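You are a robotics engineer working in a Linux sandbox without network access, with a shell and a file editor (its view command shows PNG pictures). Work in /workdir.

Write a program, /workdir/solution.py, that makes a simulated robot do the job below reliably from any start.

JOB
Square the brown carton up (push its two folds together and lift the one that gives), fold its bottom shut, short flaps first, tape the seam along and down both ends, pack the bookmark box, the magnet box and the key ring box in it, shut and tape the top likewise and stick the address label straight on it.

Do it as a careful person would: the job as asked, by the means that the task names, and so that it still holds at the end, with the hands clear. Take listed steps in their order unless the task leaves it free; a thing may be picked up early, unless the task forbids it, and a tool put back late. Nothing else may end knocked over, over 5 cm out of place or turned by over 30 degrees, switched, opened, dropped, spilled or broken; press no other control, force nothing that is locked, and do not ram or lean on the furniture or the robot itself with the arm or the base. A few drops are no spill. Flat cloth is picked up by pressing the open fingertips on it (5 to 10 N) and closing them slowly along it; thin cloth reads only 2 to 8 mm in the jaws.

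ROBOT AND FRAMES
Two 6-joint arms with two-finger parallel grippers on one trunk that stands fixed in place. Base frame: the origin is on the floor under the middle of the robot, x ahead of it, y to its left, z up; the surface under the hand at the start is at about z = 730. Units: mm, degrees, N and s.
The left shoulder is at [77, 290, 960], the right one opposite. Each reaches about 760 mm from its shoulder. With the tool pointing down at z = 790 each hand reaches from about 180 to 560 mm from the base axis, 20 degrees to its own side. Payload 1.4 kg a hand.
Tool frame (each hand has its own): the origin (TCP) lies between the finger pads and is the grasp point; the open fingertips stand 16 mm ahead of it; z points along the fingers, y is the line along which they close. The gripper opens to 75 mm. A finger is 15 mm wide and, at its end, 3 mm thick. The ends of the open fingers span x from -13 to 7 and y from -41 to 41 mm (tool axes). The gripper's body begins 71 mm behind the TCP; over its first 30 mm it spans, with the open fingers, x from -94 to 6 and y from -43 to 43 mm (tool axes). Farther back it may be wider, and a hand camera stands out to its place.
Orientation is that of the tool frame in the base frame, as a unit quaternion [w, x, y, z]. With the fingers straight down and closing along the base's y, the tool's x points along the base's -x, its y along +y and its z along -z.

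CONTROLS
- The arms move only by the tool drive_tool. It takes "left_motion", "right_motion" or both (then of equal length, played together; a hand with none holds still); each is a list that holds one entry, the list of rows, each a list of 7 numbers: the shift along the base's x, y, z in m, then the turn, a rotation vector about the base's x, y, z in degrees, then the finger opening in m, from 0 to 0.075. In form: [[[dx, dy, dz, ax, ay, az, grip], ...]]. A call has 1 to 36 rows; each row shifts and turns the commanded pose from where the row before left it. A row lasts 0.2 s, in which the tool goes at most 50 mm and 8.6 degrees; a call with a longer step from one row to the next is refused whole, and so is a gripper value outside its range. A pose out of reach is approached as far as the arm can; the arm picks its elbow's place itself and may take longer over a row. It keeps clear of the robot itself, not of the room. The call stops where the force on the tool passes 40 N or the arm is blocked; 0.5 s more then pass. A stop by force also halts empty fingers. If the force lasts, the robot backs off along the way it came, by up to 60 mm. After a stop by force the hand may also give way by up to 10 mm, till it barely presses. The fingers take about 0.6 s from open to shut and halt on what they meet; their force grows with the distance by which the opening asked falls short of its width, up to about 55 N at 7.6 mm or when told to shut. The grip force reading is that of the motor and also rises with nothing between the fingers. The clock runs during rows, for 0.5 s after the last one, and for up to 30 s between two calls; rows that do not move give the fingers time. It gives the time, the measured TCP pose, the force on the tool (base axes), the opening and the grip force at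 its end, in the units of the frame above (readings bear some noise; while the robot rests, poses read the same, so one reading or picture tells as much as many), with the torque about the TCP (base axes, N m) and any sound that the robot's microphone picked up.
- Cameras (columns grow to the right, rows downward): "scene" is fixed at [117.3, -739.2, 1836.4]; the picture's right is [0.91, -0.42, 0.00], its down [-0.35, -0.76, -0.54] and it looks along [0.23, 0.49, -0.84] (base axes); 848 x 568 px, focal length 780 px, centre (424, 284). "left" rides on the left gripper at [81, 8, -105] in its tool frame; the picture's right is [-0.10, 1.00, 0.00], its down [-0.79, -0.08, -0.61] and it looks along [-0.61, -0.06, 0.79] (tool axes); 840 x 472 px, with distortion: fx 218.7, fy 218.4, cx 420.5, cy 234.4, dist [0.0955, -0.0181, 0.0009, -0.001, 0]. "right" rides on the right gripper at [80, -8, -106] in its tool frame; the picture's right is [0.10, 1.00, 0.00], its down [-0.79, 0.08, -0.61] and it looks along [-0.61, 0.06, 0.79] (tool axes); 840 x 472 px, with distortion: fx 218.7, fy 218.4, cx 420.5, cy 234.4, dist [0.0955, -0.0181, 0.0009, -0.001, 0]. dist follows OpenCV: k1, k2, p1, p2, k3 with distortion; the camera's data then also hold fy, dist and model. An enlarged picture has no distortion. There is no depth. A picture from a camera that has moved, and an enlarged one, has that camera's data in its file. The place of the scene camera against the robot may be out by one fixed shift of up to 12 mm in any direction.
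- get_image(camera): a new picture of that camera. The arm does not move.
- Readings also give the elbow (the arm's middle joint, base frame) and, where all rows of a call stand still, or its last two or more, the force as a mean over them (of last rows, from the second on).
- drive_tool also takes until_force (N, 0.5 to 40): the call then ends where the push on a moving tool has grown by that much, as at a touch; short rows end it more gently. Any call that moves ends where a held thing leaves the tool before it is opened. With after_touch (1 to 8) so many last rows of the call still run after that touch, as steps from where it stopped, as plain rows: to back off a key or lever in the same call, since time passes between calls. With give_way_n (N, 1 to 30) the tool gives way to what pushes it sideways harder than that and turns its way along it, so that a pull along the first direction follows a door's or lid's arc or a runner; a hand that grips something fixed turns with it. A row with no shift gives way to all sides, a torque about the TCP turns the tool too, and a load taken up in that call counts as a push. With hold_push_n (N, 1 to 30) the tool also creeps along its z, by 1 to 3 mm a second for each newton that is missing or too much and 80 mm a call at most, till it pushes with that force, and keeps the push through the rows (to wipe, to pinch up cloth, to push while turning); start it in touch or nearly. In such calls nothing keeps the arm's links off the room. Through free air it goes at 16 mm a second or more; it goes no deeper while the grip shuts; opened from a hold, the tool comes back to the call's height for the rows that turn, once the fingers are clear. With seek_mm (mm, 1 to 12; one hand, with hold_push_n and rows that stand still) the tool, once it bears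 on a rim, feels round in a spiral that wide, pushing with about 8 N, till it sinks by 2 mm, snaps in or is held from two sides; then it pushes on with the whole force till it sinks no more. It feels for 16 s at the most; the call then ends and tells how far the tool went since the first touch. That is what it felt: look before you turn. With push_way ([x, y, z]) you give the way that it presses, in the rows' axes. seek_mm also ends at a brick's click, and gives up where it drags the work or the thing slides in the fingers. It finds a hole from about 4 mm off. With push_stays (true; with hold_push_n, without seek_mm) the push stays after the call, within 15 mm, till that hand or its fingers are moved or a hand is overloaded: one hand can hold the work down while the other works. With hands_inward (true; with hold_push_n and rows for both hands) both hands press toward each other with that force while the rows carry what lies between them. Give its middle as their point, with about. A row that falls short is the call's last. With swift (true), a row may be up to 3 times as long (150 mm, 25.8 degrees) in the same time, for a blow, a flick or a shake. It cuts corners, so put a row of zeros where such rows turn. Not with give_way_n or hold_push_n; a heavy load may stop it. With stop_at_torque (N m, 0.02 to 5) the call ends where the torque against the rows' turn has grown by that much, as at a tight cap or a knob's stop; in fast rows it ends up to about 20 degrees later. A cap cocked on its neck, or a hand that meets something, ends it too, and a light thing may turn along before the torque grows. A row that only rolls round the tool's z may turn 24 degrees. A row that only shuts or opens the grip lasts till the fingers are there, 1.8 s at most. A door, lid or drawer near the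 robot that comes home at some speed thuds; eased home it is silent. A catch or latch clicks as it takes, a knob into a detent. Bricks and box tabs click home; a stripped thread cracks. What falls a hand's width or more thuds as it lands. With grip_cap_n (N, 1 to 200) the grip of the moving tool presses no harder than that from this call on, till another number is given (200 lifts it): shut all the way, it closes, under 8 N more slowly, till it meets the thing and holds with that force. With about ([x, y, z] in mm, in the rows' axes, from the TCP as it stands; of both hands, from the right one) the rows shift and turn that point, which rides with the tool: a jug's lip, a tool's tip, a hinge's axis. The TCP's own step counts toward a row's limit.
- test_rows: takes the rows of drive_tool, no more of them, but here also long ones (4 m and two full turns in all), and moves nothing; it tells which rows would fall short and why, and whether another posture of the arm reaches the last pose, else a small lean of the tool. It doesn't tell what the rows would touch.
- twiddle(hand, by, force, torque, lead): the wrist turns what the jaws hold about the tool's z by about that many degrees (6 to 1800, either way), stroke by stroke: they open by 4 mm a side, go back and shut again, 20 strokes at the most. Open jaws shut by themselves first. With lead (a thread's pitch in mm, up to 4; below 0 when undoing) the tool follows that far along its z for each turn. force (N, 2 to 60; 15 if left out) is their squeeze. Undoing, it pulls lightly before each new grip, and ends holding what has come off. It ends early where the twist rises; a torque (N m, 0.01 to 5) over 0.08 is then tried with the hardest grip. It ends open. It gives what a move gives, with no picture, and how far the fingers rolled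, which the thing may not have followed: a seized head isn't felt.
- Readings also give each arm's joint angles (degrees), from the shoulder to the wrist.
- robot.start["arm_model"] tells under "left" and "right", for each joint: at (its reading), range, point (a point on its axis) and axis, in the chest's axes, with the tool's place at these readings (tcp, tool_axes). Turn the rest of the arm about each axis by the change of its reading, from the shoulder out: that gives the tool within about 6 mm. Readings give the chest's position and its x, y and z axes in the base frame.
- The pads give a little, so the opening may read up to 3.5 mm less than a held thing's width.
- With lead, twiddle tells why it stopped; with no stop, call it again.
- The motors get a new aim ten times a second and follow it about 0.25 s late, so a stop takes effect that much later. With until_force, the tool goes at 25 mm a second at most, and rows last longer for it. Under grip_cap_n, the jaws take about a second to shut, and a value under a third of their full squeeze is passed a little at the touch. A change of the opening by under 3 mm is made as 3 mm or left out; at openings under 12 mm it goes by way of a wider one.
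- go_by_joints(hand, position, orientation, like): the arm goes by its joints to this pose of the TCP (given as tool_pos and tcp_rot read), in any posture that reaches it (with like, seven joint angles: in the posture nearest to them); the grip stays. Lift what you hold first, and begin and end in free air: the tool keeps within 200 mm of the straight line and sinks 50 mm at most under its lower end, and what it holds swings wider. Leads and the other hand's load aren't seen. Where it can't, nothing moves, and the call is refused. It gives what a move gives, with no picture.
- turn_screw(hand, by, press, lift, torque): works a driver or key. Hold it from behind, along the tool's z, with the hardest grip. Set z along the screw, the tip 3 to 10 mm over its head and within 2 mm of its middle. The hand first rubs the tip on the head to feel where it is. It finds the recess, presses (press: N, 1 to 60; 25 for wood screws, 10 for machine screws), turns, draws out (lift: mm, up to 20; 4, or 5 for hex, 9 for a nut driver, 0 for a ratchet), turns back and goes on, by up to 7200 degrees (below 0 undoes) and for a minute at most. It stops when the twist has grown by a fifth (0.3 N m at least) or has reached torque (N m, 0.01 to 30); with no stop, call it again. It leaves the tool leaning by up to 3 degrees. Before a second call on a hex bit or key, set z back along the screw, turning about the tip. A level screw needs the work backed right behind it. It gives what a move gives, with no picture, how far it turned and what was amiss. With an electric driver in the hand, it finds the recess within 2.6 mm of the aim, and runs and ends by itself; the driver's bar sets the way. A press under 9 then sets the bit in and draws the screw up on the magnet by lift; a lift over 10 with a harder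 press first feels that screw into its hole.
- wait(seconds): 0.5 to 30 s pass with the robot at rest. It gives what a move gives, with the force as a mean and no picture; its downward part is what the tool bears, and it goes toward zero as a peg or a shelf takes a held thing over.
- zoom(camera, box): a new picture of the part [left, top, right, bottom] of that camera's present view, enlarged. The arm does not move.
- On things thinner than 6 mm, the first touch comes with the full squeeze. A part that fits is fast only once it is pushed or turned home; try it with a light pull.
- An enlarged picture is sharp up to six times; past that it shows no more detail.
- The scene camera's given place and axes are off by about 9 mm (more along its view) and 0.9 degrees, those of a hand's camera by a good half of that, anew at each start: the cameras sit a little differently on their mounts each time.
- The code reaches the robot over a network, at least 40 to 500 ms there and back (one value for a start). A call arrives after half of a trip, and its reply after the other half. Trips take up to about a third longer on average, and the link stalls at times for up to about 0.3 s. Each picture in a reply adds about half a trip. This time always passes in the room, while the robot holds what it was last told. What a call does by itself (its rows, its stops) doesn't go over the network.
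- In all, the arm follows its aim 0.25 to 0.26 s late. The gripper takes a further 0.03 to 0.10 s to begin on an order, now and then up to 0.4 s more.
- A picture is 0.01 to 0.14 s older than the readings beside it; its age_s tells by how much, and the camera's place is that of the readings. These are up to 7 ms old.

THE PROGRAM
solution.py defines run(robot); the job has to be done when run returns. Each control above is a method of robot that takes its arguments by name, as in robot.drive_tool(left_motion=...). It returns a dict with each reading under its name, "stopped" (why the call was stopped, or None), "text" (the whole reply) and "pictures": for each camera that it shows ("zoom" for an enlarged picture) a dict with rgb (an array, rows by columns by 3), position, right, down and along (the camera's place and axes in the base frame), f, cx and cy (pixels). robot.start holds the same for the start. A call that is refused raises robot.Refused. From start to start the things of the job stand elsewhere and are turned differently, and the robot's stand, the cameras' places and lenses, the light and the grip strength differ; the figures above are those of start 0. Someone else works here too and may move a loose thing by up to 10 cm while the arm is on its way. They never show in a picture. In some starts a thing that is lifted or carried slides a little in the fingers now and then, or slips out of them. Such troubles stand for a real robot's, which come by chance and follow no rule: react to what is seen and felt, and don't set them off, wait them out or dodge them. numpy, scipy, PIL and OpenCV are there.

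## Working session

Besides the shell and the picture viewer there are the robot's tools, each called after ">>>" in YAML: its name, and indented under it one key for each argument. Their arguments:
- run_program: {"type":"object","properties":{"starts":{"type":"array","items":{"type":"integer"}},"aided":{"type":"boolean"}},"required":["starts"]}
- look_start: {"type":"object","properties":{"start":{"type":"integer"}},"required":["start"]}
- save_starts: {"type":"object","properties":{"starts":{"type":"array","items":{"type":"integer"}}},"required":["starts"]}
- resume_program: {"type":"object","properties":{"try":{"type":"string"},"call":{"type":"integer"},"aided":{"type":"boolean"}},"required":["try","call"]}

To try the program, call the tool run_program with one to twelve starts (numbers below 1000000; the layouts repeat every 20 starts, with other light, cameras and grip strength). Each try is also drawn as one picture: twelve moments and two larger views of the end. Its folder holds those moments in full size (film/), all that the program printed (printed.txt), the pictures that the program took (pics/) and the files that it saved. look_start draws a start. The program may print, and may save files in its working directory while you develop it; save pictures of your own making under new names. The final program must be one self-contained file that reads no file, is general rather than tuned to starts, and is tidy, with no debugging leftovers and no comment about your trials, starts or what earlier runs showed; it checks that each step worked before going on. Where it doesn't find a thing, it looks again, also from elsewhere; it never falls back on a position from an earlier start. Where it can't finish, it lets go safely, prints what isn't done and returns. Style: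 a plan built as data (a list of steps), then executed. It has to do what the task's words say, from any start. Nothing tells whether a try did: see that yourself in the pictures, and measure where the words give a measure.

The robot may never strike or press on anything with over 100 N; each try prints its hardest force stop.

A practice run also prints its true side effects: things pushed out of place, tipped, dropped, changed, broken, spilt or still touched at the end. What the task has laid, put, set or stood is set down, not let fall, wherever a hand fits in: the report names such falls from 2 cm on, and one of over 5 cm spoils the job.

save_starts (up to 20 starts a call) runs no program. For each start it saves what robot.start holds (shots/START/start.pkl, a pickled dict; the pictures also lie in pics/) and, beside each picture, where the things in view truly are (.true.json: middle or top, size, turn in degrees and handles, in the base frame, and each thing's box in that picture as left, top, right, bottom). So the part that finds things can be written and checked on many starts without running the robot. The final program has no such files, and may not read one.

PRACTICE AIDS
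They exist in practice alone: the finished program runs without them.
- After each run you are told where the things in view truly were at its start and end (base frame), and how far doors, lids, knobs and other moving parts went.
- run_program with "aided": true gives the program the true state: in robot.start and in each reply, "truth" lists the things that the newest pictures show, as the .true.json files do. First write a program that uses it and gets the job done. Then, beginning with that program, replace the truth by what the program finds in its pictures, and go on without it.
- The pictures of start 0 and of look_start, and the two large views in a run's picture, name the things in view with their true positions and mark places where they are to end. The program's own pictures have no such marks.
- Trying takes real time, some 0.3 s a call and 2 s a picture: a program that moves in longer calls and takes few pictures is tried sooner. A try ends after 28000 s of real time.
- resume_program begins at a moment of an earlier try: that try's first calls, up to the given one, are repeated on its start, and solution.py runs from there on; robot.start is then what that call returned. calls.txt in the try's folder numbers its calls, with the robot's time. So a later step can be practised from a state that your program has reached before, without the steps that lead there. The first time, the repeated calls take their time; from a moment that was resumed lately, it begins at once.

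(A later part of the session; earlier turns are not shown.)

>>> run_program:
  starts: [0,2,3,6,7,8,10,11,13,14,16,17]
  aided: true

```text
start 0: the simulator could not run this start; take another

start 2: the program ran to its end; ended at 134 s after 71 calls; force stops 0; side effects: none; picture: runs/072_start2/film.png
truly, at the start (base frame, mm): brown carton middle [471.0, -127.0, 732.0], turned -101.0 degrees; bookmark box middle [405.0, 201.0, 742.0], turned -27.0 degrees; brown carton inside top [427.0, -119.0, 813.0], turned -101.0 degrees; magnet box middle [498.0, 89.0, 746.0], turned 7.0 degrees; key ring box middle [310.0, 8.0, 744.0], turned -177.0 degrees; address label middle [671.0, 44.0, 805.0], turned -61.0 degrees; chipboard gift tag middle [340.0, 590.0, 761.0], turned -7.0 degrees; kitchen scale tare button middle [365.0, 674.0, 779.0], slid to -0.0 (shut 0.0, open 2.0); chipboard gift tag middle [170.0, 590.0, 761.0], turned 6.0 degrees; brown carton front bottom flap middle [381.0, -110.0, 732.0], turned to 0.0 degrees (shut 90.0, open 0.0); brown carton left bottom flap middle [391.0, -81.0, 738.0], turned to 0.0 degrees (shut 90.0, open 0.0); brown carton back bottom flap middle [351.0, -267.0, 741.0], turned to 0.0 degrees (shut 90.0, open 0.0); brown carton left wall middle [476.0, -98.0, 738.0], turned to 2.0 degrees (shut 90.0, open 0.0); brown carton right bottom flap middle [350.0, -298.0, 735.0], turned to -0.0 degrees (shut 90.0, open 0.0); kitchen scale middle [310.0, 760.0, 769.0], turned 0.0 degrees; brown carton back wall middle [441.0, -284.0, 741.0], turned to 178.0 degrees (shut 90.0, open 0.0)
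truly, at the end (base frame, mm): brown carton middle [471.0, -127.0, 732.0], turned -101.0 degrees; bookmark box middle [405.0, 201.0, 742.0], turned -27.0 degrees; brown carton inside top [427.0, -119.0, 813.0], turned -101.0 degrees; magnet box middle [498.0, 89.0, 746.0], turned 7.0 degrees; key ring box middle [310.0, 8.0, 744.0], turned -177.0 degrees; address label middle [671.0, 44.0, 805.0], turned -61.0 degrees; chipboard gift tag middle [340.0, 590.0, 761.0], turned -7.0 degrees; kitchen scale tare button middle [365.0, 674.0, 779.0], slid to -0.0 (shut 0.0, open 2.0); brown carton right bottom flap middle [350.0, -298.0, 735.0], turned to -0.0 degrees (shut 90.0, open 0.0); kitchen scale middle [310.0, 760.0, 769.0], turned 0.0 degrees; brown carton back bottom flap middle [351.0, -267.0, 741.0], turned to 0.0 degrees (shut 90.0, open 0.0); teal tape gun middle [481.0, -525.0, 759.0], turned 6.0 degrees; brown carton right wall middle [436.0, -314.0, 735.0], turned to 2.0 degrees (shut 90.0, open 0.0); brown carton back wall middle [441.0, -284.0, 741.0], turned to 178.0 degrees (shut 90.0, open 0.0)
truly, parts that move: kitchen scale tare button slides from 0 (shut) to 2 (open) mm: -0 at the start, -0 to -0 on the way, -0 at the end; brown carton front bottom flap turns from 90 (shut) to 0 (open) degrees: 0 at the start, 0 to 0 on the way, 0 at the end; brown carton left bottom flap turns from 90 (shut) to 0 (open) degrees: 0 at the start, 0 to 0 on the way, 0 at the end; brown carton back bottom flap turns from 90 (shut) to 0 (open) degrees: 0 at the start, 0 to 0 on the way, 0 at the end; brown carton left wall turns from 90 (shut) to 0 (open) degrees: 2 at the start, 2 to 2 on the way, 2 at the end; brown carton right bottom flap turns from 90 (shut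) to 0 (open) degrees: -0 at the start, -0 to -0 on the way, -0 at the end; brown carton back wall turns from 90 (shut) to 0 (open) degrees: 178 at the start, 178 to 178 on the way, 178 at the end; brown carton right wall turns from 90 (shut) to 0 (open) degrees: 2 at the start, 2 to 2 on the way, 2 at the end
The carton is packed, taped shut and labelled.

start 3: the program ran to its end; ended at 118 s after 62 calls; force stops 0; side effects: none; picture: runs/072_start3/film.png
truly, at the start (base frame, mm): brown carton middle [402.0, -186.0, 732.0], turned -97.0 degrees; bookmark box middle [434.0, 128.0, 742.0], turned 64.0 degrees; brown carton inside top [358.0, -180.0, 813.0], turned -97.0 degrees; magnet box middle [391.0, -8.0, 746.0], turned 178.0 degrees; key ring box middle [268.0, 52.0, 744.0], turned 111.0 degrees; address label middle [547.0, 83.0, 805.0], turned -87.0 degrees; brown carton front bottom flap middle [312.0, -175.0, 732.0], turned to 0.0 degrees (shut 90.0, open 0.0); brown carton left bottom flap middle [319.0, -145.0, 738.0], turned to 0.0 degrees (shut 90.0, open 0.0); brown carton left wall middle [406.0, -156.0, 738.0], turned to 2.0 degrees (shut 90.0, open 0.0); brown carton back bottom flap middle [292.0, -333.0, 741.0], turned to 0.0 degrees (shut 90.0, open 0.0); brown carton back wall middle [383.0, -345.0, 741.0], turned to 178.0 degrees (shut 90.0, open 0.0); brown carton right bottom flap middle [292.0, -364.0, 735.0], turned to -0.0 degrees (shut 90.0, open 0.0); brown carton right wall middle [379.0, -375.0, 735.0], turned to 2.0 degrees (shut 90.0, open 0.0); brown carton left top flap middle [493.0, -167.0, 738.0], turned to 0.0 degrees (shut 90.0, open 0.0); brown carton front top flap middle [493.0, -197.0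, 732.0], turned to 0.0 degrees (shut 90.0, open 0.0); brown carton back top flap middle [474.0, -356.0, 741.0], turned to 0.0 degrees (shut 90.0, open 0.0)
truly, at the end (base frame, mm): brown carton middle [402.0, -186.0, 732.0], turned -97.0 degrees; bookmark box middle [434.0, 128.0, 742.0], turned 64.0 degrees; brown carton inside top [358.0, -180.0, 813.0], turned -97.0 degrees; magnet box middle [391.0, -8.0, 746.0], turned 178.0 degrees; key ring box middle [268.0, 52.0, 744.0], turned 111.0 degrees; address label middle [547.0, 83.0, 805.0], turned -87.0 degrees; teal tape gun middle [351.0, -542.0, 759.0], turned 25.0 degrees; brown carton back bottom flap middle [292.0, -333.0, 741.0], turned to 0.0 degrees (shut 90.0, open 0.0); brown carton back wall middle [383.0, -345.0, 741.0], turned to 178.0 degrees (shut 90.0, open 0.0); brown carton back top flap middle [474.0, -356.0, 741.0], turned to 0.0 degrees (shut 90.0, open 0.0)
truly, parts that move: brown carton front bottom flap turns from 90 (shut) to 0 (open) degrees: 0 at the start, 0 to 0 on the way, 0 at the end; brown carton left bottom flap turns from 90 (shut) to 0 (open) degrees: 0 at the start, 0 to 0 on the way, 0 at the end; brown carton left wall turns from 90 (shut) to 0 (open) degrees: 2 at the start, 2 to 2 on the way, 2 at the end; brown carton back bottom flap turns from 90 (shut) to 0 (open) degrees: 0 at the start, 0 to 0 on the way, 0 at the end; brown carton back wall turns from 90 (shut) to 0 (open) degrees: 178 at the start, 178 to 178 on the way, 178 at the end; brown carton right bottom flap turns from 90 (shut) to 0 (open) degrees: -0 at the start, -0 to -0 on the way, -0 at the end; brown carton right wall turns from 90 (shut) to 0 (open) degrees: 2 at the start, 2 to 2 on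 the way, 2 at the end; brown carton left top flap turns from 90 (shut) to 0 (open) degrees: 0 at the start, 0 to 0 on the way, 0 at the end
The carton is packed, taped shut and labelled.

start 6: the program ran to its end; ended at 121 s after 56 calls; force stops 0; side effects: none; picture: runs/072_start6/film.png
truly, at the start (base frame, mm): brown carton middle [291.0, -191.0, 732.0], turned -95.0 degrees; bookmark box middle [311.0, 157.0, 742.0], turned -92.0 degrees; brown carton inside top [246.0, -187.0, 813.0], turned -95.0 degrees; magnet box middle [414.0, 61.0, 746.0], turned -60.0 degrees; key ring box middle [244.0, 4.0, 744.0], turned 1.0 degrees; address label middle [529.0, 66.0, 805.0], turned -96.0 degrees; chipboard gift tag middle [240.0, 590.0, 761.0], turned -7.0 degrees; brown carton left wall middle [294.0, -161.0, 738.0], turned to 2.0 degrees (shut 90.0, open 0.0); brown carton left bottom flap middle [207.0, -153.0, 738.0], turned to 0.0 degrees (shut 90.0, open 0.0); brown carton left top flap middle [381.0, -169.0, 738.0], turned to 0.0 degrees (shut 90.0, open 0.0); brown carton front bottom flap middle [200.0, -183.0, 732.0], turned to 0.0 degrees (shut 90.0, open 0.0); brown carton front top flap middle [382.0, -200.0, 732.0], turned to 0.0 degrees (shut 90.0, open 0.0); brown carton back wall middle [276.0, -350.0, 741.0], turned to 178.0 degrees (shut 90.0, open 0.0); brown carton back bottom flap middle [185.0, -342.0, 741.0], turned to 0.0 degrees (shut 90.0, open 0.0); brown carton back top flap middle [367.0, -359.0, 741.0], turned to 0.0 degrees (shut 90.0, open 0.0); kitchen scale middle [210.0, 760.0, 769.0], turned 0.0 degrees
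truly, at the end (base frame, mm): brown carton middle [291.0, -191.0, 732.0], turned -95.0 degrees; bookmark box middle [311.0, 157.0, 742.0], turned -92.0 degrees; brown carton inside top [246.0, -187.0, 813.0], turned -95.0 degrees; magnet box middle [414.0, 61.0, 746.0], turned -60.0 degrees; key ring box middle [244.0, 4.0, 744.0], turned 1.0 degrees; address label middle [529.0, 66.0, 805.0], turned -96.0 degrees; brown carton back bottom flap middle [185.0, -342.0, 741.0], turned to 0.0 degrees (shut 90.0, open 0.0); brown carton back wall middle [276.0, -350.0, 741.0], turned to 178.0 degrees (shut 90.0, open 0.0); brown carton back top flap middle [367.0, -359.0, 741.0], turned to 0.0 degrees (shut 90.0, open 0.0); teal tape gun middle [474.0, -599.0, 759.0], turned 3.0 degrees; brown carton front bottom flap middle [200.0, -183.0, 732.0], turned to 0.0 degrees (shut 90.0, open 0.0)
truly, parts that move: brown carton left wall turns from 90 (shut) to 0 (open) degrees: 2 at the start, 2 to 2 on the way, 2 at the end; brown carton left bottom flap turns from 90 (shut) to 0 (open) degrees: 0 at the start, 0 to 0 on the way, 0 at the end; brown carton left top flap turns from 90 (shut) to 0 (open) degrees: 0 at the start, 0 to 0 on the way, 0 at the end; brown carton front bottom flap turns from 90 (shut) to 0 (open) degrees: 0 at the start, 0 to 0 on the way, 0 at the end; brown carton front top flap turns from 90 (shut) to 0 (open) degrees: 0 at the start, 0 to 0 on the way, 0 at the end; brown carton back wall turns from 90 (shut) to 0 (open) degrees: 178 at the start, 178 to 178 on the way, 178 at the end; brown carton back bottom flap turns from 90 (shut) to 0 (open) degrees: 0 at the start, 0 to 0 on the way, 0 at the end; brown carton back top flap turns from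 90 (shut) to 0 (open) degrees: 0 at the start, 0 to 0 on the way, 0 at the end
The carton is packed, taped shut and labelled.

start 7: the simulator could not run this start; take another

start 8: the program ran to its end; ended at 138 s after 64 calls; force stops 0; side effects: none; picture: runs/072_start8/film.png
truly, at the start (base frame, mm): brown carton middle [359.0, -54.0, 732.0], turned -81.0 degrees; bookmark box middle [457.0, 276.0, 742.0], turned -32.0 degrees; brown carton inside top [315.0, -61.0, 813.0], turned -81.0 degrees; magnet box middle [500.0, 117.0, 746.0], turned -4.0 degrees; key ring box middle [356.0, 132.0, 744.0], turned -47.0 degrees; address label middle [650.0, 192.0, 805.0], turned -114.0 degrees; brown carton left wall middle [354.0, -25.0, 738.0], turned to 2.0 degrees (shut 90.0, open 0.0); brown carton left bottom flap middle [268.0, -38.0, 738.0], turned to 0.0 degrees (shut 90.0, open 0.0); brown carton front bottom flap middle [268.0, -68.0, 732.0], turned to 0.0 degrees (shut 90.0, open 0.0); brown carton back wall middle [383.0, -213.0, 741.0], turned to 178.0 degrees (shut 90.0, open 0.0); brown carton left top flap middle [440.0, -11.0, 738.0], turned to 0.0 degrees (shut 90.0, open 0.0); brown carton back bottom flap middle [293.0, -226.0, 741.0], turned to 0.0 degrees (shut 90.0, open 0.0); brown carton front top flap middle [449.0, -41.0, 732.0], turned to 0.0 degrees (shut 90.0, open 0.0); brown carton right wall middle [387.0, -243.0, 735.0], turned to 2.0 degrees (shut 90.0, open 0.0); brown carton right bottom flap middle [301.0, -256.0, 735.0], turned to -0.0 degrees (shut 90.0, open 0.0); brown carton back top flap middle [473.0, -199.0, 741.0], turned to 0.0 degrees (shut 90.0, open 0.0)
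truly, at the end (base frame, mm): brown carton middle [359.0, -54.0, 732.0], turned -81.0 degrees; bookmark box middle [457.0, 276.0, 742.0], turned -32.0 degrees; brown carton inside top [315.0, -61.0, 813.0], turned -81.0 degrees; magnet box middle [500.0, 117.0, 746.0], turned -4.0 degrees; key ring box middle [356.0, 132.0, 744.0], turned -47.0 degrees; address label middle [650.0, 192.0, 805.0], turned -114.0 degrees; chipboard gift tag middle [170.0, 690.0, 761.0], turned 6.0 degrees; chipboard gift tag middle [340.0, 690.0, 761.0], turned -7.0 degrees; brown carton right bottom flap middle [301.0, -256.0, 735.0], turned to -0.0 degrees (shut 90.0, open 0.0); brown carton back bottom flap middle [293.0, -226.0, 741.0], turned to 0.0 degrees (shut 90.0, open 0.0); kitchen scale tare button middle [365.0, 774.0, 779.0], slid to -0.0 (shut 0.0, open 2.0); brown carton right wall middle [387.0, -243.0, 735.0], turned to 2.0 degrees (shut 90.0, open 0.0); ink pad middle [50.0, 820.0, 768.0], turned 90.0 degrees; brown carton back wall middle [383.0, -213.0, 741.0], turned to 178.0 degrees (shut 90.0, open 0.0)
truly, parts that move: brown carton left wall turns from 90 (shut) to 0 (open) degrees: 2 at the start, 2 to 2 on the way, 2 at the end; brown carton left bottom flap turns from 90 (shut) to 0 (open) degrees: 0 at the start, 0 to 0 on the way, 0 at the end; brown carton front bottom flap turns from 90 (shut) to 0 (open) degrees: 0 at the start, 0 to 0 on the way, 0 at the end; brown carton back wall turns from 90 (shut) to 0 (open) degrees: 178 at the start, 178 to 178 on the way, 178 at the end; brown carton left top flap turns from 90 (shut) to 0 (open) degrees: 0 at the start, 0 to 0 on the way, 0 at the end; brown carton back bottom flap turns from 90 (shut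) to 0 (open) degrees: 0 at the start, 0 to 0 on the way, 0 at the end; brown carton front top flap turns from 90 (shut) to 0 (open) degrees: 0 at the start, 0 to 0 on the way, 0 at the end; brown carton right wall turns from 90 (shut) to 0 (open) degrees: 2 at the start, 2 to 2 on the way, 2 at the end
The carton is packed, taped shut and labelled.

start 10: the simulator could not run this start; take another

start 11: the program ran to its end; ended at 118 s after 56 calls; force stops 0; side effects: none; picture: runs/072_start11/film.png
truly, at the start (base frame, mm): brown carton middle [500.0, -170.0, 732.0], turned -90.0 degrees; bookmark box middle [482.0, 166.0, 742.0], turned 4.0 degrees; brown carton inside top [455.0, -170.0, 813.0], turned -90.0 degrees; magnet box middle [557.0, 7.0, 746.0], turned -1.0 degrees; key ring box middle [346.0, 85.0, 744.0], turned 92.0 degrees; address label middle [675.0, 70.0, 805.0], turned -90.0 degrees; brown carton left bottom flap middle [413.0, -140.0, 738.0], turned to 0.0 degrees (shut 90.0, open 0.0); chipboard gift tag middle [220.0, 590.0, 761.0], turned 6.0 degrees; brown carton front bottom flap middle [409.0, -170.0, 732.0], turned to 0.0 degrees (shut 90.0, open 0.0); chipboard gift tag middle [390.0, 590.0, 761.0], turned -7.0 degrees; brown carton back bottom flap middle [409.0, -330.0, 741.0], turned to 0.0 degrees (shut 90.0, open 0.0); brown carton left wall middle [500.0, -140.0, 738.0], turned to 2.0 degrees (shut 90.0, open 0.0); brown carton right bottom flap middle [413.0, -360.0, 735.0], turned to -0.0 degrees (shut 90.0, open 0.0); kitchen scale tare button middle [415.0, 674.0, 779.0], slid to -0.0 (shut 0.0, open 2.0); brown carton back wall middle [500.0, -330.0, 741.0], turned to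 178.0 degrees (shut 90.0, open 0.0); brown carton right wall middle [500.0, -360.0, 735.0], turned to 2.0 degrees (shut 90.0, open 0.0)
truly, at the end (base frame, mm): brown carton middle [500.0, -170.0, 732.0], turned -90.0 degrees; bookmark box middle [482.0, 166.0, 742.0], turned 4.0 degrees; brown carton inside top [455.0, -170.0, 813.0], turned -90.0 degrees; magnet box middle [557.0, 7.0, 746.0], turned -1.0 degrees; key ring box middle [346.0, 85.0, 744.0], turned 92.0 degrees; address label middle [675.0, 70.0, 805.0], turned -90.0 degrees; brown carton right bottom flap middle [413.0, -360.0, 735.0], turned to -0.0 degrees (shut 90.0, open 0.0); brown carton back bottom flap middle [409.0, -330.0, 741.0], turned to 0.0 degrees (shut 90.0, open 0.0)
truly, parts that move: brown carton left bottom flap turns from 90 (shut) to 0 (open) degrees: 0 at the start, 0 to 0 on the way, 0 at the end; brown carton front bottom flap turns from 90 (shut) to 0 (open) degrees: 0 at the start, 0 to 0 on the way, 0 at the end; brown carton back bottom flap turns from 90 (shut) to 0 (open) degrees: 0 at the start, 0 to 0 on the way, 0 at the end; brown carton left wall turns from 90 (shut) to 0 (open) degrees: 2 at the start, 2 to 2 on the way, 2 at the end; brown carton right bottom flap turns from 90 (shut) to 0 (open) degrees: -0 at the start, -0 to -0 on the way, -0 at the end; kitchen scale tare button slides from 0 (shut) to 2 (open) mm: -0 at the start, -0 to -0 on the way, -0 at the end; brown carton back wall turns from 90 (shut) to 0 (open) degrees: 178 at the start, 178 to 178 on the way, 178 at the end; brown carton right wall turns from 90 (shut) to 0 (open) degrees: 2 at the start, 2 to 2 on the way, 2 at the end
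The carton is packed, taped shut and labelled.

start 13: the program ran to its end; ended at 121 s after 62 calls; force stops 0; side effects: none; picture: runs/072_start13/film.png
truly, at the start (base frame, mm): brown carton middle [468.0, -160.0, 732.0], turned -92.0 degrees; bookmark box middle [372.0, 143.0, 742.0], turned 117.0 degrees; brown carton inside top [423.0, -159.0, 813.0], turned -92.0 degrees; magnet box middle [497.0, 58.0, 746.0], turned -57.0 degrees; key ring box middle [341.0, -5.0, 744.0], turned -145.0 degrees; address label middle [607.0, 124.0, 805.0], turned -86.0 degrees; chipboard gift tag middle [340.0, 590.0, 761.0], turned -7.0 degrees; brown carton back bottom flap middle [371.0, -317.0, 741.0], turned to 0.0 degrees (shut 90.0, open 0.0); brown carton front bottom flap middle [377.0, -157.0, 732.0], turned to 0.0 degrees (shut 90.0, open 0.0); brown carton left bottom flap middle [382.0, -127.0, 738.0], turned to 0.0 degrees (shut 90.0, open 0.0); brown carton back wall middle [462.0, -320.0, 741.0], turned to 178.0 degrees (shut 90.0, open 0.0); kitchen scale tare button middle [365.0, 674.0, 779.0], slid to -0.0 (shut 0.0, open 2.0); brown carton left wall middle [469.0, -130.0, 738.0], turned to 2.0 degrees (shut 90.0, open 0.0); brown carton back top flap middle [554.0, -323.0, 741.0], turned to 0.0 degrees (shut 90.0, open 0.0); brown carton front top flap middle [559.0, -163.0, 732.0], turned to 0.0 degrees (shut 90.0, open 0.0); brown carton left top flap middle [556.0, -133.0, 738.0], turned to 0.0 degrees (shut 90.0, open 0.0)
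truly, at the end (base frame, mm): brown carton middle [468.0, -160.0, 732.0], turned -92.0 degrees; bookmark box middle [372.0, 143.0, 742.0], turned 117.0 degrees; brown carton inside top [423.0, -159.0, 813.0], turned -92.0 degrees; magnet box middle [497.0, 58.0, 746.0], turned -57.0 degrees; key ring box middle [341.0, -5.0, 744.0], turned -145.0 degrees; address label middle [607.0, 124.0, 805.0], turned -86.0 degrees; brown carton back bottom flap middle [371.0, -317.0, 741.0], turned to 0.0 degrees (shut 90.0, open 0.0); brown carton back wall middle [462.0, -320.0, 741.0], turned to 178.0 degrees (shut 90.0, open 0.0); teal tape gun middle [509.0, -580.0, 759.0], turned 2.0 degrees
truly, parts that move: brown carton back bottom flap turns from 90 (shut) to 0 (open) degrees: 0 at the start, 0 to 0 on the way, 0 at the end; brown carton front bottom flap turns from 90 (shut) to 0 (open) degrees: 0 at the start, 0 to 0 on the way, 0 at the end; brown carton left bottom flap turns from 90 (shut) to 0 (open) degrees: 0 at the start, 0 to 0 on the way, 0 at the end; brown carton back wall turns from 90 (shut) to 0 (open) degrees: 178 at the start, 178 to 178 on the way, 178 at the end; kitchen scale tare button slides from 0 (shut) to 2 (open) mm: -0 at the start, -0 to -0 on the way, -0 at the end; brown carton left wall turns from 90 (shut) to 0 (open) degrees: 2 at the start, 2 to 2 on the way, 2 at the end; brown carton back top flap turns from 90 (shut) to 0 (open) degrees: 0 at the start, 0 to 0 on the way, 0 at the end; brown carton front top flap turns from 90 (shut) to 0 (open) degrees: 0 at the start, 0 to 0 on the way, 0 at the end
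The carton is packed, taped shut and labelled.

start 14: the program did not end by itself; ended at 126 s after 56 calls; force stops 0; side effects: none; picture: runs/072_start14/film.png
truly, at the start (base frame, mm): brown carton middle [450.0, -220.0, 732.0], turned -90.0 degrees; bookmark box middle [366.0, 138.0, 742.0], turned 136.0 degrees; brown carton inside top [405.0, -220.0, 813.0], turned -90.0 degrees; magnet box middle [519.0, -5.0, 746.0], turned -35.0 degrees; key ring box middle [350.0, -25.0, 744.0], turned -6.0 degrees; address label middle [625.0, 20.0, 805.0], turned -90.0 degrees; chipboard gift tag middle [340.0, 540.0, 761.0], turned -7.0 degrees; brown carton front bottom flap middle [359.0, -220.0, 732.0], turned to 0.0 degrees (shut 90.0, open 0.0); brown carton left bottom flap middle [363.0, -190.0, 738.0], turned to 0.0 degrees (shut 90.0, open 0.0); kitchen scale tare button middle [365.0, 624.0, 779.0], slid to -0.0 (shut 0.0, open 2.0); brown carton left wall middle [450.0, -190.0, 738.0], turned to 2.0 degrees (shut 90.0, open 0.0); brown carton back bottom flap middle [359.0, -380.0, 741.0], turned to 0.0 degrees (shut 90.0, open 0.0); brown carton back wall middle [450.0, -380.0, 741.0], turned to 178.0 degrees (shut 90.0, open 0.0); brown carton left top flap middle [537.0, -190.0, 738.0], turned to 0.0 degrees (shut 90.0, open 0.0); brown carton front top flap middle [541.0, -220.0, 732.0], turned to 0.0 degrees (shut 90.0, open 0.0); brown carton back top flap middle [541.0, -380.0, 741.0], turned to 0.0 degrees (shut 90.0, open 0.0)
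truly, at the end (base frame, mm): brown carton middle [450.0, -220.0, 732.0], turned -90.0 degrees; bookmark box middle [366.0, 138.0, 742.0], turned 136.0 degrees; brown carton inside top [405.0, -220.0, 813.0], turned -90.0 degrees; magnet box middle [519.0, -5.0, 746.0], turned -35.0 degrees; key ring box middle [350.0, -25.0, 744.0], turned -6.0 degrees; address label middle [625.0, 20.0, 805.0], turned -90.0 degrees; brown carton back bottom flap middle [359.0, -380.0, 741.0], turned to 0.0 degrees (shut 90.0, open 0.0); brown carton back wall middle [450.0, -380.0, 741.0], turned to 178.0 degrees (shut 90.0, open 0.0); teal tape gun middle [484.0, -626.0, 759.0], turned 10.0 degrees; brown carton front bottom flap middle [359.0, -220.0, 732.0], turned to 0.0 degrees (shut 90.0, open 0.0)
truly, parts that move: brown carton front bottom flap turns from 90 (shut) to 0 (open) degrees: 0 at the start, 0 to 0 on the way, 0 at the end; brown carton left bottom flap turns from 90 (shut) to 0 (open) degrees: 0 at the start, 0 to 0 on the way, 0 at the end; kitchen scale tare button slides from 0 (shut) to 2 (open) mm: -0 at the start, -0 to -0 on the way, -0 at the end; brown carton left wall turns from 90 (shut) to 0 (open) degrees: 2 at the start, 2 to 2 on the way, 2 at the end; brown carton back bottom flap turns from 90 (shut) to 0 (open) degrees: 0 at the start, 0 to 0 on the way, 0 at the end; brown carton back wall turns from 90 (shut) to 0 (open) degrees: 178 at the start, 178 to 178 on the way, 178 at the end; brown carton left top flap turns from 90 (shut) to 0 (open) degrees: 0 at the start, 0 to 0 on the way, 0 at the end; brown carton front top flap turns from 90 (shut) to 0 (open) degrees: 0 at the start, 0 to 0 on the way, 0 at the end

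start 16: the program did not end by itself; ended at 117 s after 54 calls; force stops 0; side effects: none; picture: runs/072_start16/film.png
truly, at the start (base frame, mm): bookmark box middle [480.0, 97.0, 742.0], turned 80.0 degrees; brown carton inside top [337.0, -253.0, 813.0], turned -85.0 degrees; magnet box middle [557.0, -94.0, 746.0], turned -72.0 degrees; key ring box middle [381.0, -82.0, 744.0], turned -164.0 degrees; address label middle [592.0, 67.0, 805.0], turned -69.0 degrees; chipboard gift tag middle [290.0, 540.0, 761.0], turned -7.0 degrees; kitchen scale tare button middle [315.0, 624.0, 779.0], slid to -0.0 (shut 0.0, open 2.0); brown carton left bottom flap middle [292.0, -227.0, 738.0], turned to 0.0 degrees (shut 90.0, open 0.0); brown carton front bottom flap middle [291.0, -258.0, 732.0], turned to 0.0 degrees (shut 90.0, open 0.0); brown carton left wall middle [379.0, -219.0, 738.0], turned to 2.0 degrees (shut 90.0, open 0.0); brown carton back bottom flap middle [306.0, -417.0, 741.0], turned to 0.0 degrees (shut 90.0, open 0.0); brown carton back wall middle [397.0, -408.0, 741.0], turned to 178.0 degrees (shut 90.0, open 0.0); brown carton right bottom flap middle [313.0, -447.0, 735.0], turned to -0.0 degrees (shut 90.0, open 0.0); brown carton left top flap middle [466.0, -211.0, 738.0], turned to 0.0 degrees (shut 90.0, open 0.0); brown carton front top flap middle [473.0, -241.0, 732.0], turned to 0.0 degrees (shut 90.0, open 0.0); brown carton right wall middle [400.0, -439.0, 735.0], turned to 2.0 degrees (shut 90.0, open 0.0)
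truly, at the end (base frame, mm): brown carton middle [382.0, -249.0, 732.0], turned -85.0 degrees; bookmark box middle [480.0, 97.0, 742.0], turned 80.0 degrees; magnet box middle [557.0, -94.0, 746.0], turned -72.0 degrees; key ring box middle [381.0, -82.0, 744.0], turned -164.0 degrees; address label middle [592.0, 67.0, 805.0], turned -69.0 degrees; chipboard gift tag middle [290.0, 540.0, 761.0], turned -7.0 degrees; brown carton back bottom flap middle [306.0, -417.0, 741.0], turned to 0.0 degrees (shut 90.0, open 0.0); brown carton right bottom flap middle [313.0, -447.0, 735.0], turned to -0.0 degrees (shut 90.0, open 0.0); ink pad middle [0.0, 670.0, 768.0], turned 90.0 degrees; brown carton back wall middle [397.0, -408.0, 741.0], turned to 178.0 degrees (shut 90.0, open 0.0); brown carton right wall middle [400.0, -439.0, 735.0], turned to 2.0 degrees (shut 90.0, open 0.0); brown carton front bottom flap middle [291.0, -258.0, 732.0], turned to 0.0 degrees (shut 90.0, open 0.0); teal tape gun middle [465.0, -600.0, 759.0], turned 10.0 degrees; brown carton left bottom flap middle [292.0, -227.0, 738.0], turned to 0.0 degrees (shut 90.0, open 0.0); brown carton right top flap middle [487.0, -430.0, 735.0], turned to -0.0 degrees (shut 90.0, open 0.0); brown carton back top flap middle [488.0, -400.0, 741.0], turned to 0.0 degrees (shut 90.0, open 0.0)
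truly, parts that move: kitchen scale tare button slides from 0 (shut) to 2 (open) mm: -0 at the start, -0 to -0 on the way, -0 at the end; brown carton left bottom flap turns from 90 (shut) to 0 (open) degrees: 0 at the start, 0 to 0 on the way, 0 at the end; brown carton front bottom flap turns from 90 (shut) to 0 (open) degrees: 0 at the start, 0 to 0 on the way, 0 at the end; brown carton left wall turns from 90 (shut) to 0 (open) degrees: 2 at the start, 2 to 2 on the way, 2 at the end; brown carton back bottom flap turns from 90 (shut) to 0 (open) degrees: 0 at the start, 0 to 0 on the way, 0 at the end; brown carton back wall turns from 90 (shut) to 0 (open) degrees: 178 at the start, 178 to 178 on the way, 178 at the end; brown carton right bottom flap turns from 90 (shut) to 0 (open) degrees: -0 at the start, -0 to -0 on the way, -0 at the end; brown carton left top flap turns from 90 (shut) to 0 (open) degrees: 0 at the start, 0 to 0 on the way, 0 at the end

start 17: the program ran to its end; ended at 124 s after 54 calls; force stops 0; side effects: none; picture: runs/072_start17/film.png
truly, at the start (base frame, mm): brown carton middle [469.0, -199.0, 732.0], turned -77.0 degrees; bookmark box middle [562.0, 94.0, 742.0], turned 78.0 degrees; brown carton inside top [426.0, -209.0, 813.0], turned -77.0 degrees; magnet box middle [446.0, 3.0, 746.0], turned -178.0 degrees; key ring box middle [364.0, 123.0, 744.0], turned 138.0 degrees; address label middle [676.0, 40.0, 805.0], turned -53.0 degrees; brown carton left bottom flap middle [377.0, -190.0, 738.0], turned to 0.0 degrees (shut 90.0, open 0.0); brown carton front bottom flap middle [380.0, -220.0, 732.0], turned to 0.0 degrees (shut 90.0, open 0.0); brown carton back bottom flap middle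 [416.0, -376.0, 741.0], turned to 0.0 degrees (shut 90.0, open 0.0); brown carton left wall middle [462.0, -170.0, 738.0], turned to 2.0 degrees (shut 90.0, open 0.0); brown carton right bottom flap middle [426.0, -404.0, 735.0], turned to -0.0 degrees (shut 90.0, open 0.0); brown carton back wall middle [505.0, -355.0, 741.0], turned to 178.0 degrees (shut 90.0, open 0.0); brown carton right wall middle [512.0, -385.0, 735.0], turned to 2.0 degrees (shut 90.0, open 0.0); brown carton left top flap middle [548.0, -150.0, 738.0], turned to 0.0 degrees (shut 90.0, open 0.0); brown carton front top flap middle [558.0, -179.0, 732.0], turned to 0.0 degrees (shut 90.0, open 0.0); brown carton back top flap middle [594.0, -335.0, 741.0], turned to 0.0 degrees (shut 90.0, open 0.0)
truly, at the end (base frame, mm): brown carton middle [469.0, -199.0, 732.0], turned -77.0 degrees; bookmark box middle [562.0, 94.0, 742.0], turned 78.0 degrees; brown carton inside top [426.0, -209.0, 813.0], turned -77.0 degrees; magnet box middle [446.0, 3.0, 746.0], turned -178.0 degrees; key ring box middle [364.0, 123.0, 744.0], turned 138.0 degrees; address label middle [676.0, 40.0, 805.0], turned -53.0 degrees; chipboard gift tag middle [170.0, 590.0, 761.0], turned 6.0 degrees; chipboard gift tag middle [340.0, 590.0, 761.0], turned -7.0 degrees; kitchen scale tare button middle [365.0, 674.0, 779.0], slid to -0.0 (shut 0.0, open 2.0); brown carton back bottom flap middle [416.0, -376.0, 741.0], turned to 0.0 degrees (shut 90.0, open 0.0); brown carton right bottom flap middle [426.0, -404.0, 735.0], turned to -0.0 degrees (shut 90.0, open 0.0); kitchen scale middle [310.0, 760.0, 769.0], turned 0.0 degrees; teal tape gun middle [457.0, -583.0, 759.0], turned 16.0 degrees
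truly, parts that move: brown carton left bottom flap turns from 90 (shut) to 0 (open) degrees: 0 at the start, 0 to 0 on the way, 0 at the end; brown carton front bottom flap turns from 90 (shut) to 0 (open) degrees: 0 at the start, 0 to 0 on the way, 0 at the end; brown carton back bottom flap turns from 90 (shut) to 0 (open) degrees: 0 at the start, 0 to 0 on the way, 0 at the end; brown carton left wall turns from 90 (shut) to 0 (open) degrees: 2 at the start, 2 to 2 on the way, 2 at the end; brown carton right bottom flap turns from 90 (shut) to 0 (open) degrees: -0 at the start, -0 to -0 on the way, -0 at the end; brown carton back wall turns from 90 (shut) to 0 (open) degrees: 178 at the start, 178 to 178 on the way, 178 at the end; brown carton right wall turns from 90 (shut) to 0 (open) degrees: 2 at the start, 2 to 2 on the way, 2 at the end; brown carton left top flap turns from 90 (shut) to 0 (open) degrees: 0 at the start, 0 to 0 on the way, 0 at the end
The carton is packed, taped shut and labelled.
```

```bash
cd /workdir; ls; ls fin dev; wc -l fin/*.py; ls runs | tail -15
```

```text
__pycache__
dev
fin
pics
runs
shots
solution.py
start0
w
dev:
L
Z
a1.py
a2.py
a3.py
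an.py
ba.py
ba2.py
ba3.py
ba4.py
bld
c1.py
c10.py
c11.py
c2.py
c3.py
c4.py
c5.py
c6.py
c7.py
c8.py
c9.py
cam.py
dry
dry2
ed.py
g1.py
g10.py
g11.py
g12.py
g13.py
g14.py
g15.py
g16.py
g2.py
g3.py
g4.py
g5.py
g6.py
g7.py
g8.py
g9.py
h1.py
hdr.py
hook.py
k1.py
k10.py
k11.py
k12.py
k13.py
k14.py
k2.py
k3.py
k4.py
k5.py
k6.py
k7.py
k8.py
k9.py
kin.py
lay.py
lib.py
mk
mont.py
off.py
s1.py
t1.py
t10.py
t11.py
t12.py
t13.py
t14.py
t15.py
t16.py
t17.py
t18.py
t19.py
t2.py
t20.py
t21.py
t22.py
t23.py
t24.py
t25.py
t26.py
t27.py
t28.py
t29.py
t3.py
t30.py
t31.py
t32.py
t33.py
t34.py
t4.py
t5.py
t6.py
t7.py
t8.py
t9.py
u.py

fin:
a_geometry.py
b_rig.py
c_sight.py
d_things.py
e_find.py
f_job.py
g_clear.py
z_plan.py
  234 fin/a_geometry.py
  397 fin/b_rig.py
  251 fin/c_sight.py
  280 fin/d_things.py
  224 fin/e_find.py
  187 fin/f_job.py
  196 fin/g_clear.py
   47 fin/z_plan.py
 1816 total
071_start4
071_start5
071_start9
072_start0
072_start10
072_start11
072_start13
072_start14
072_start16
072_start17
072_start2
072_start3
072_start6
072_start7
072_start8
```

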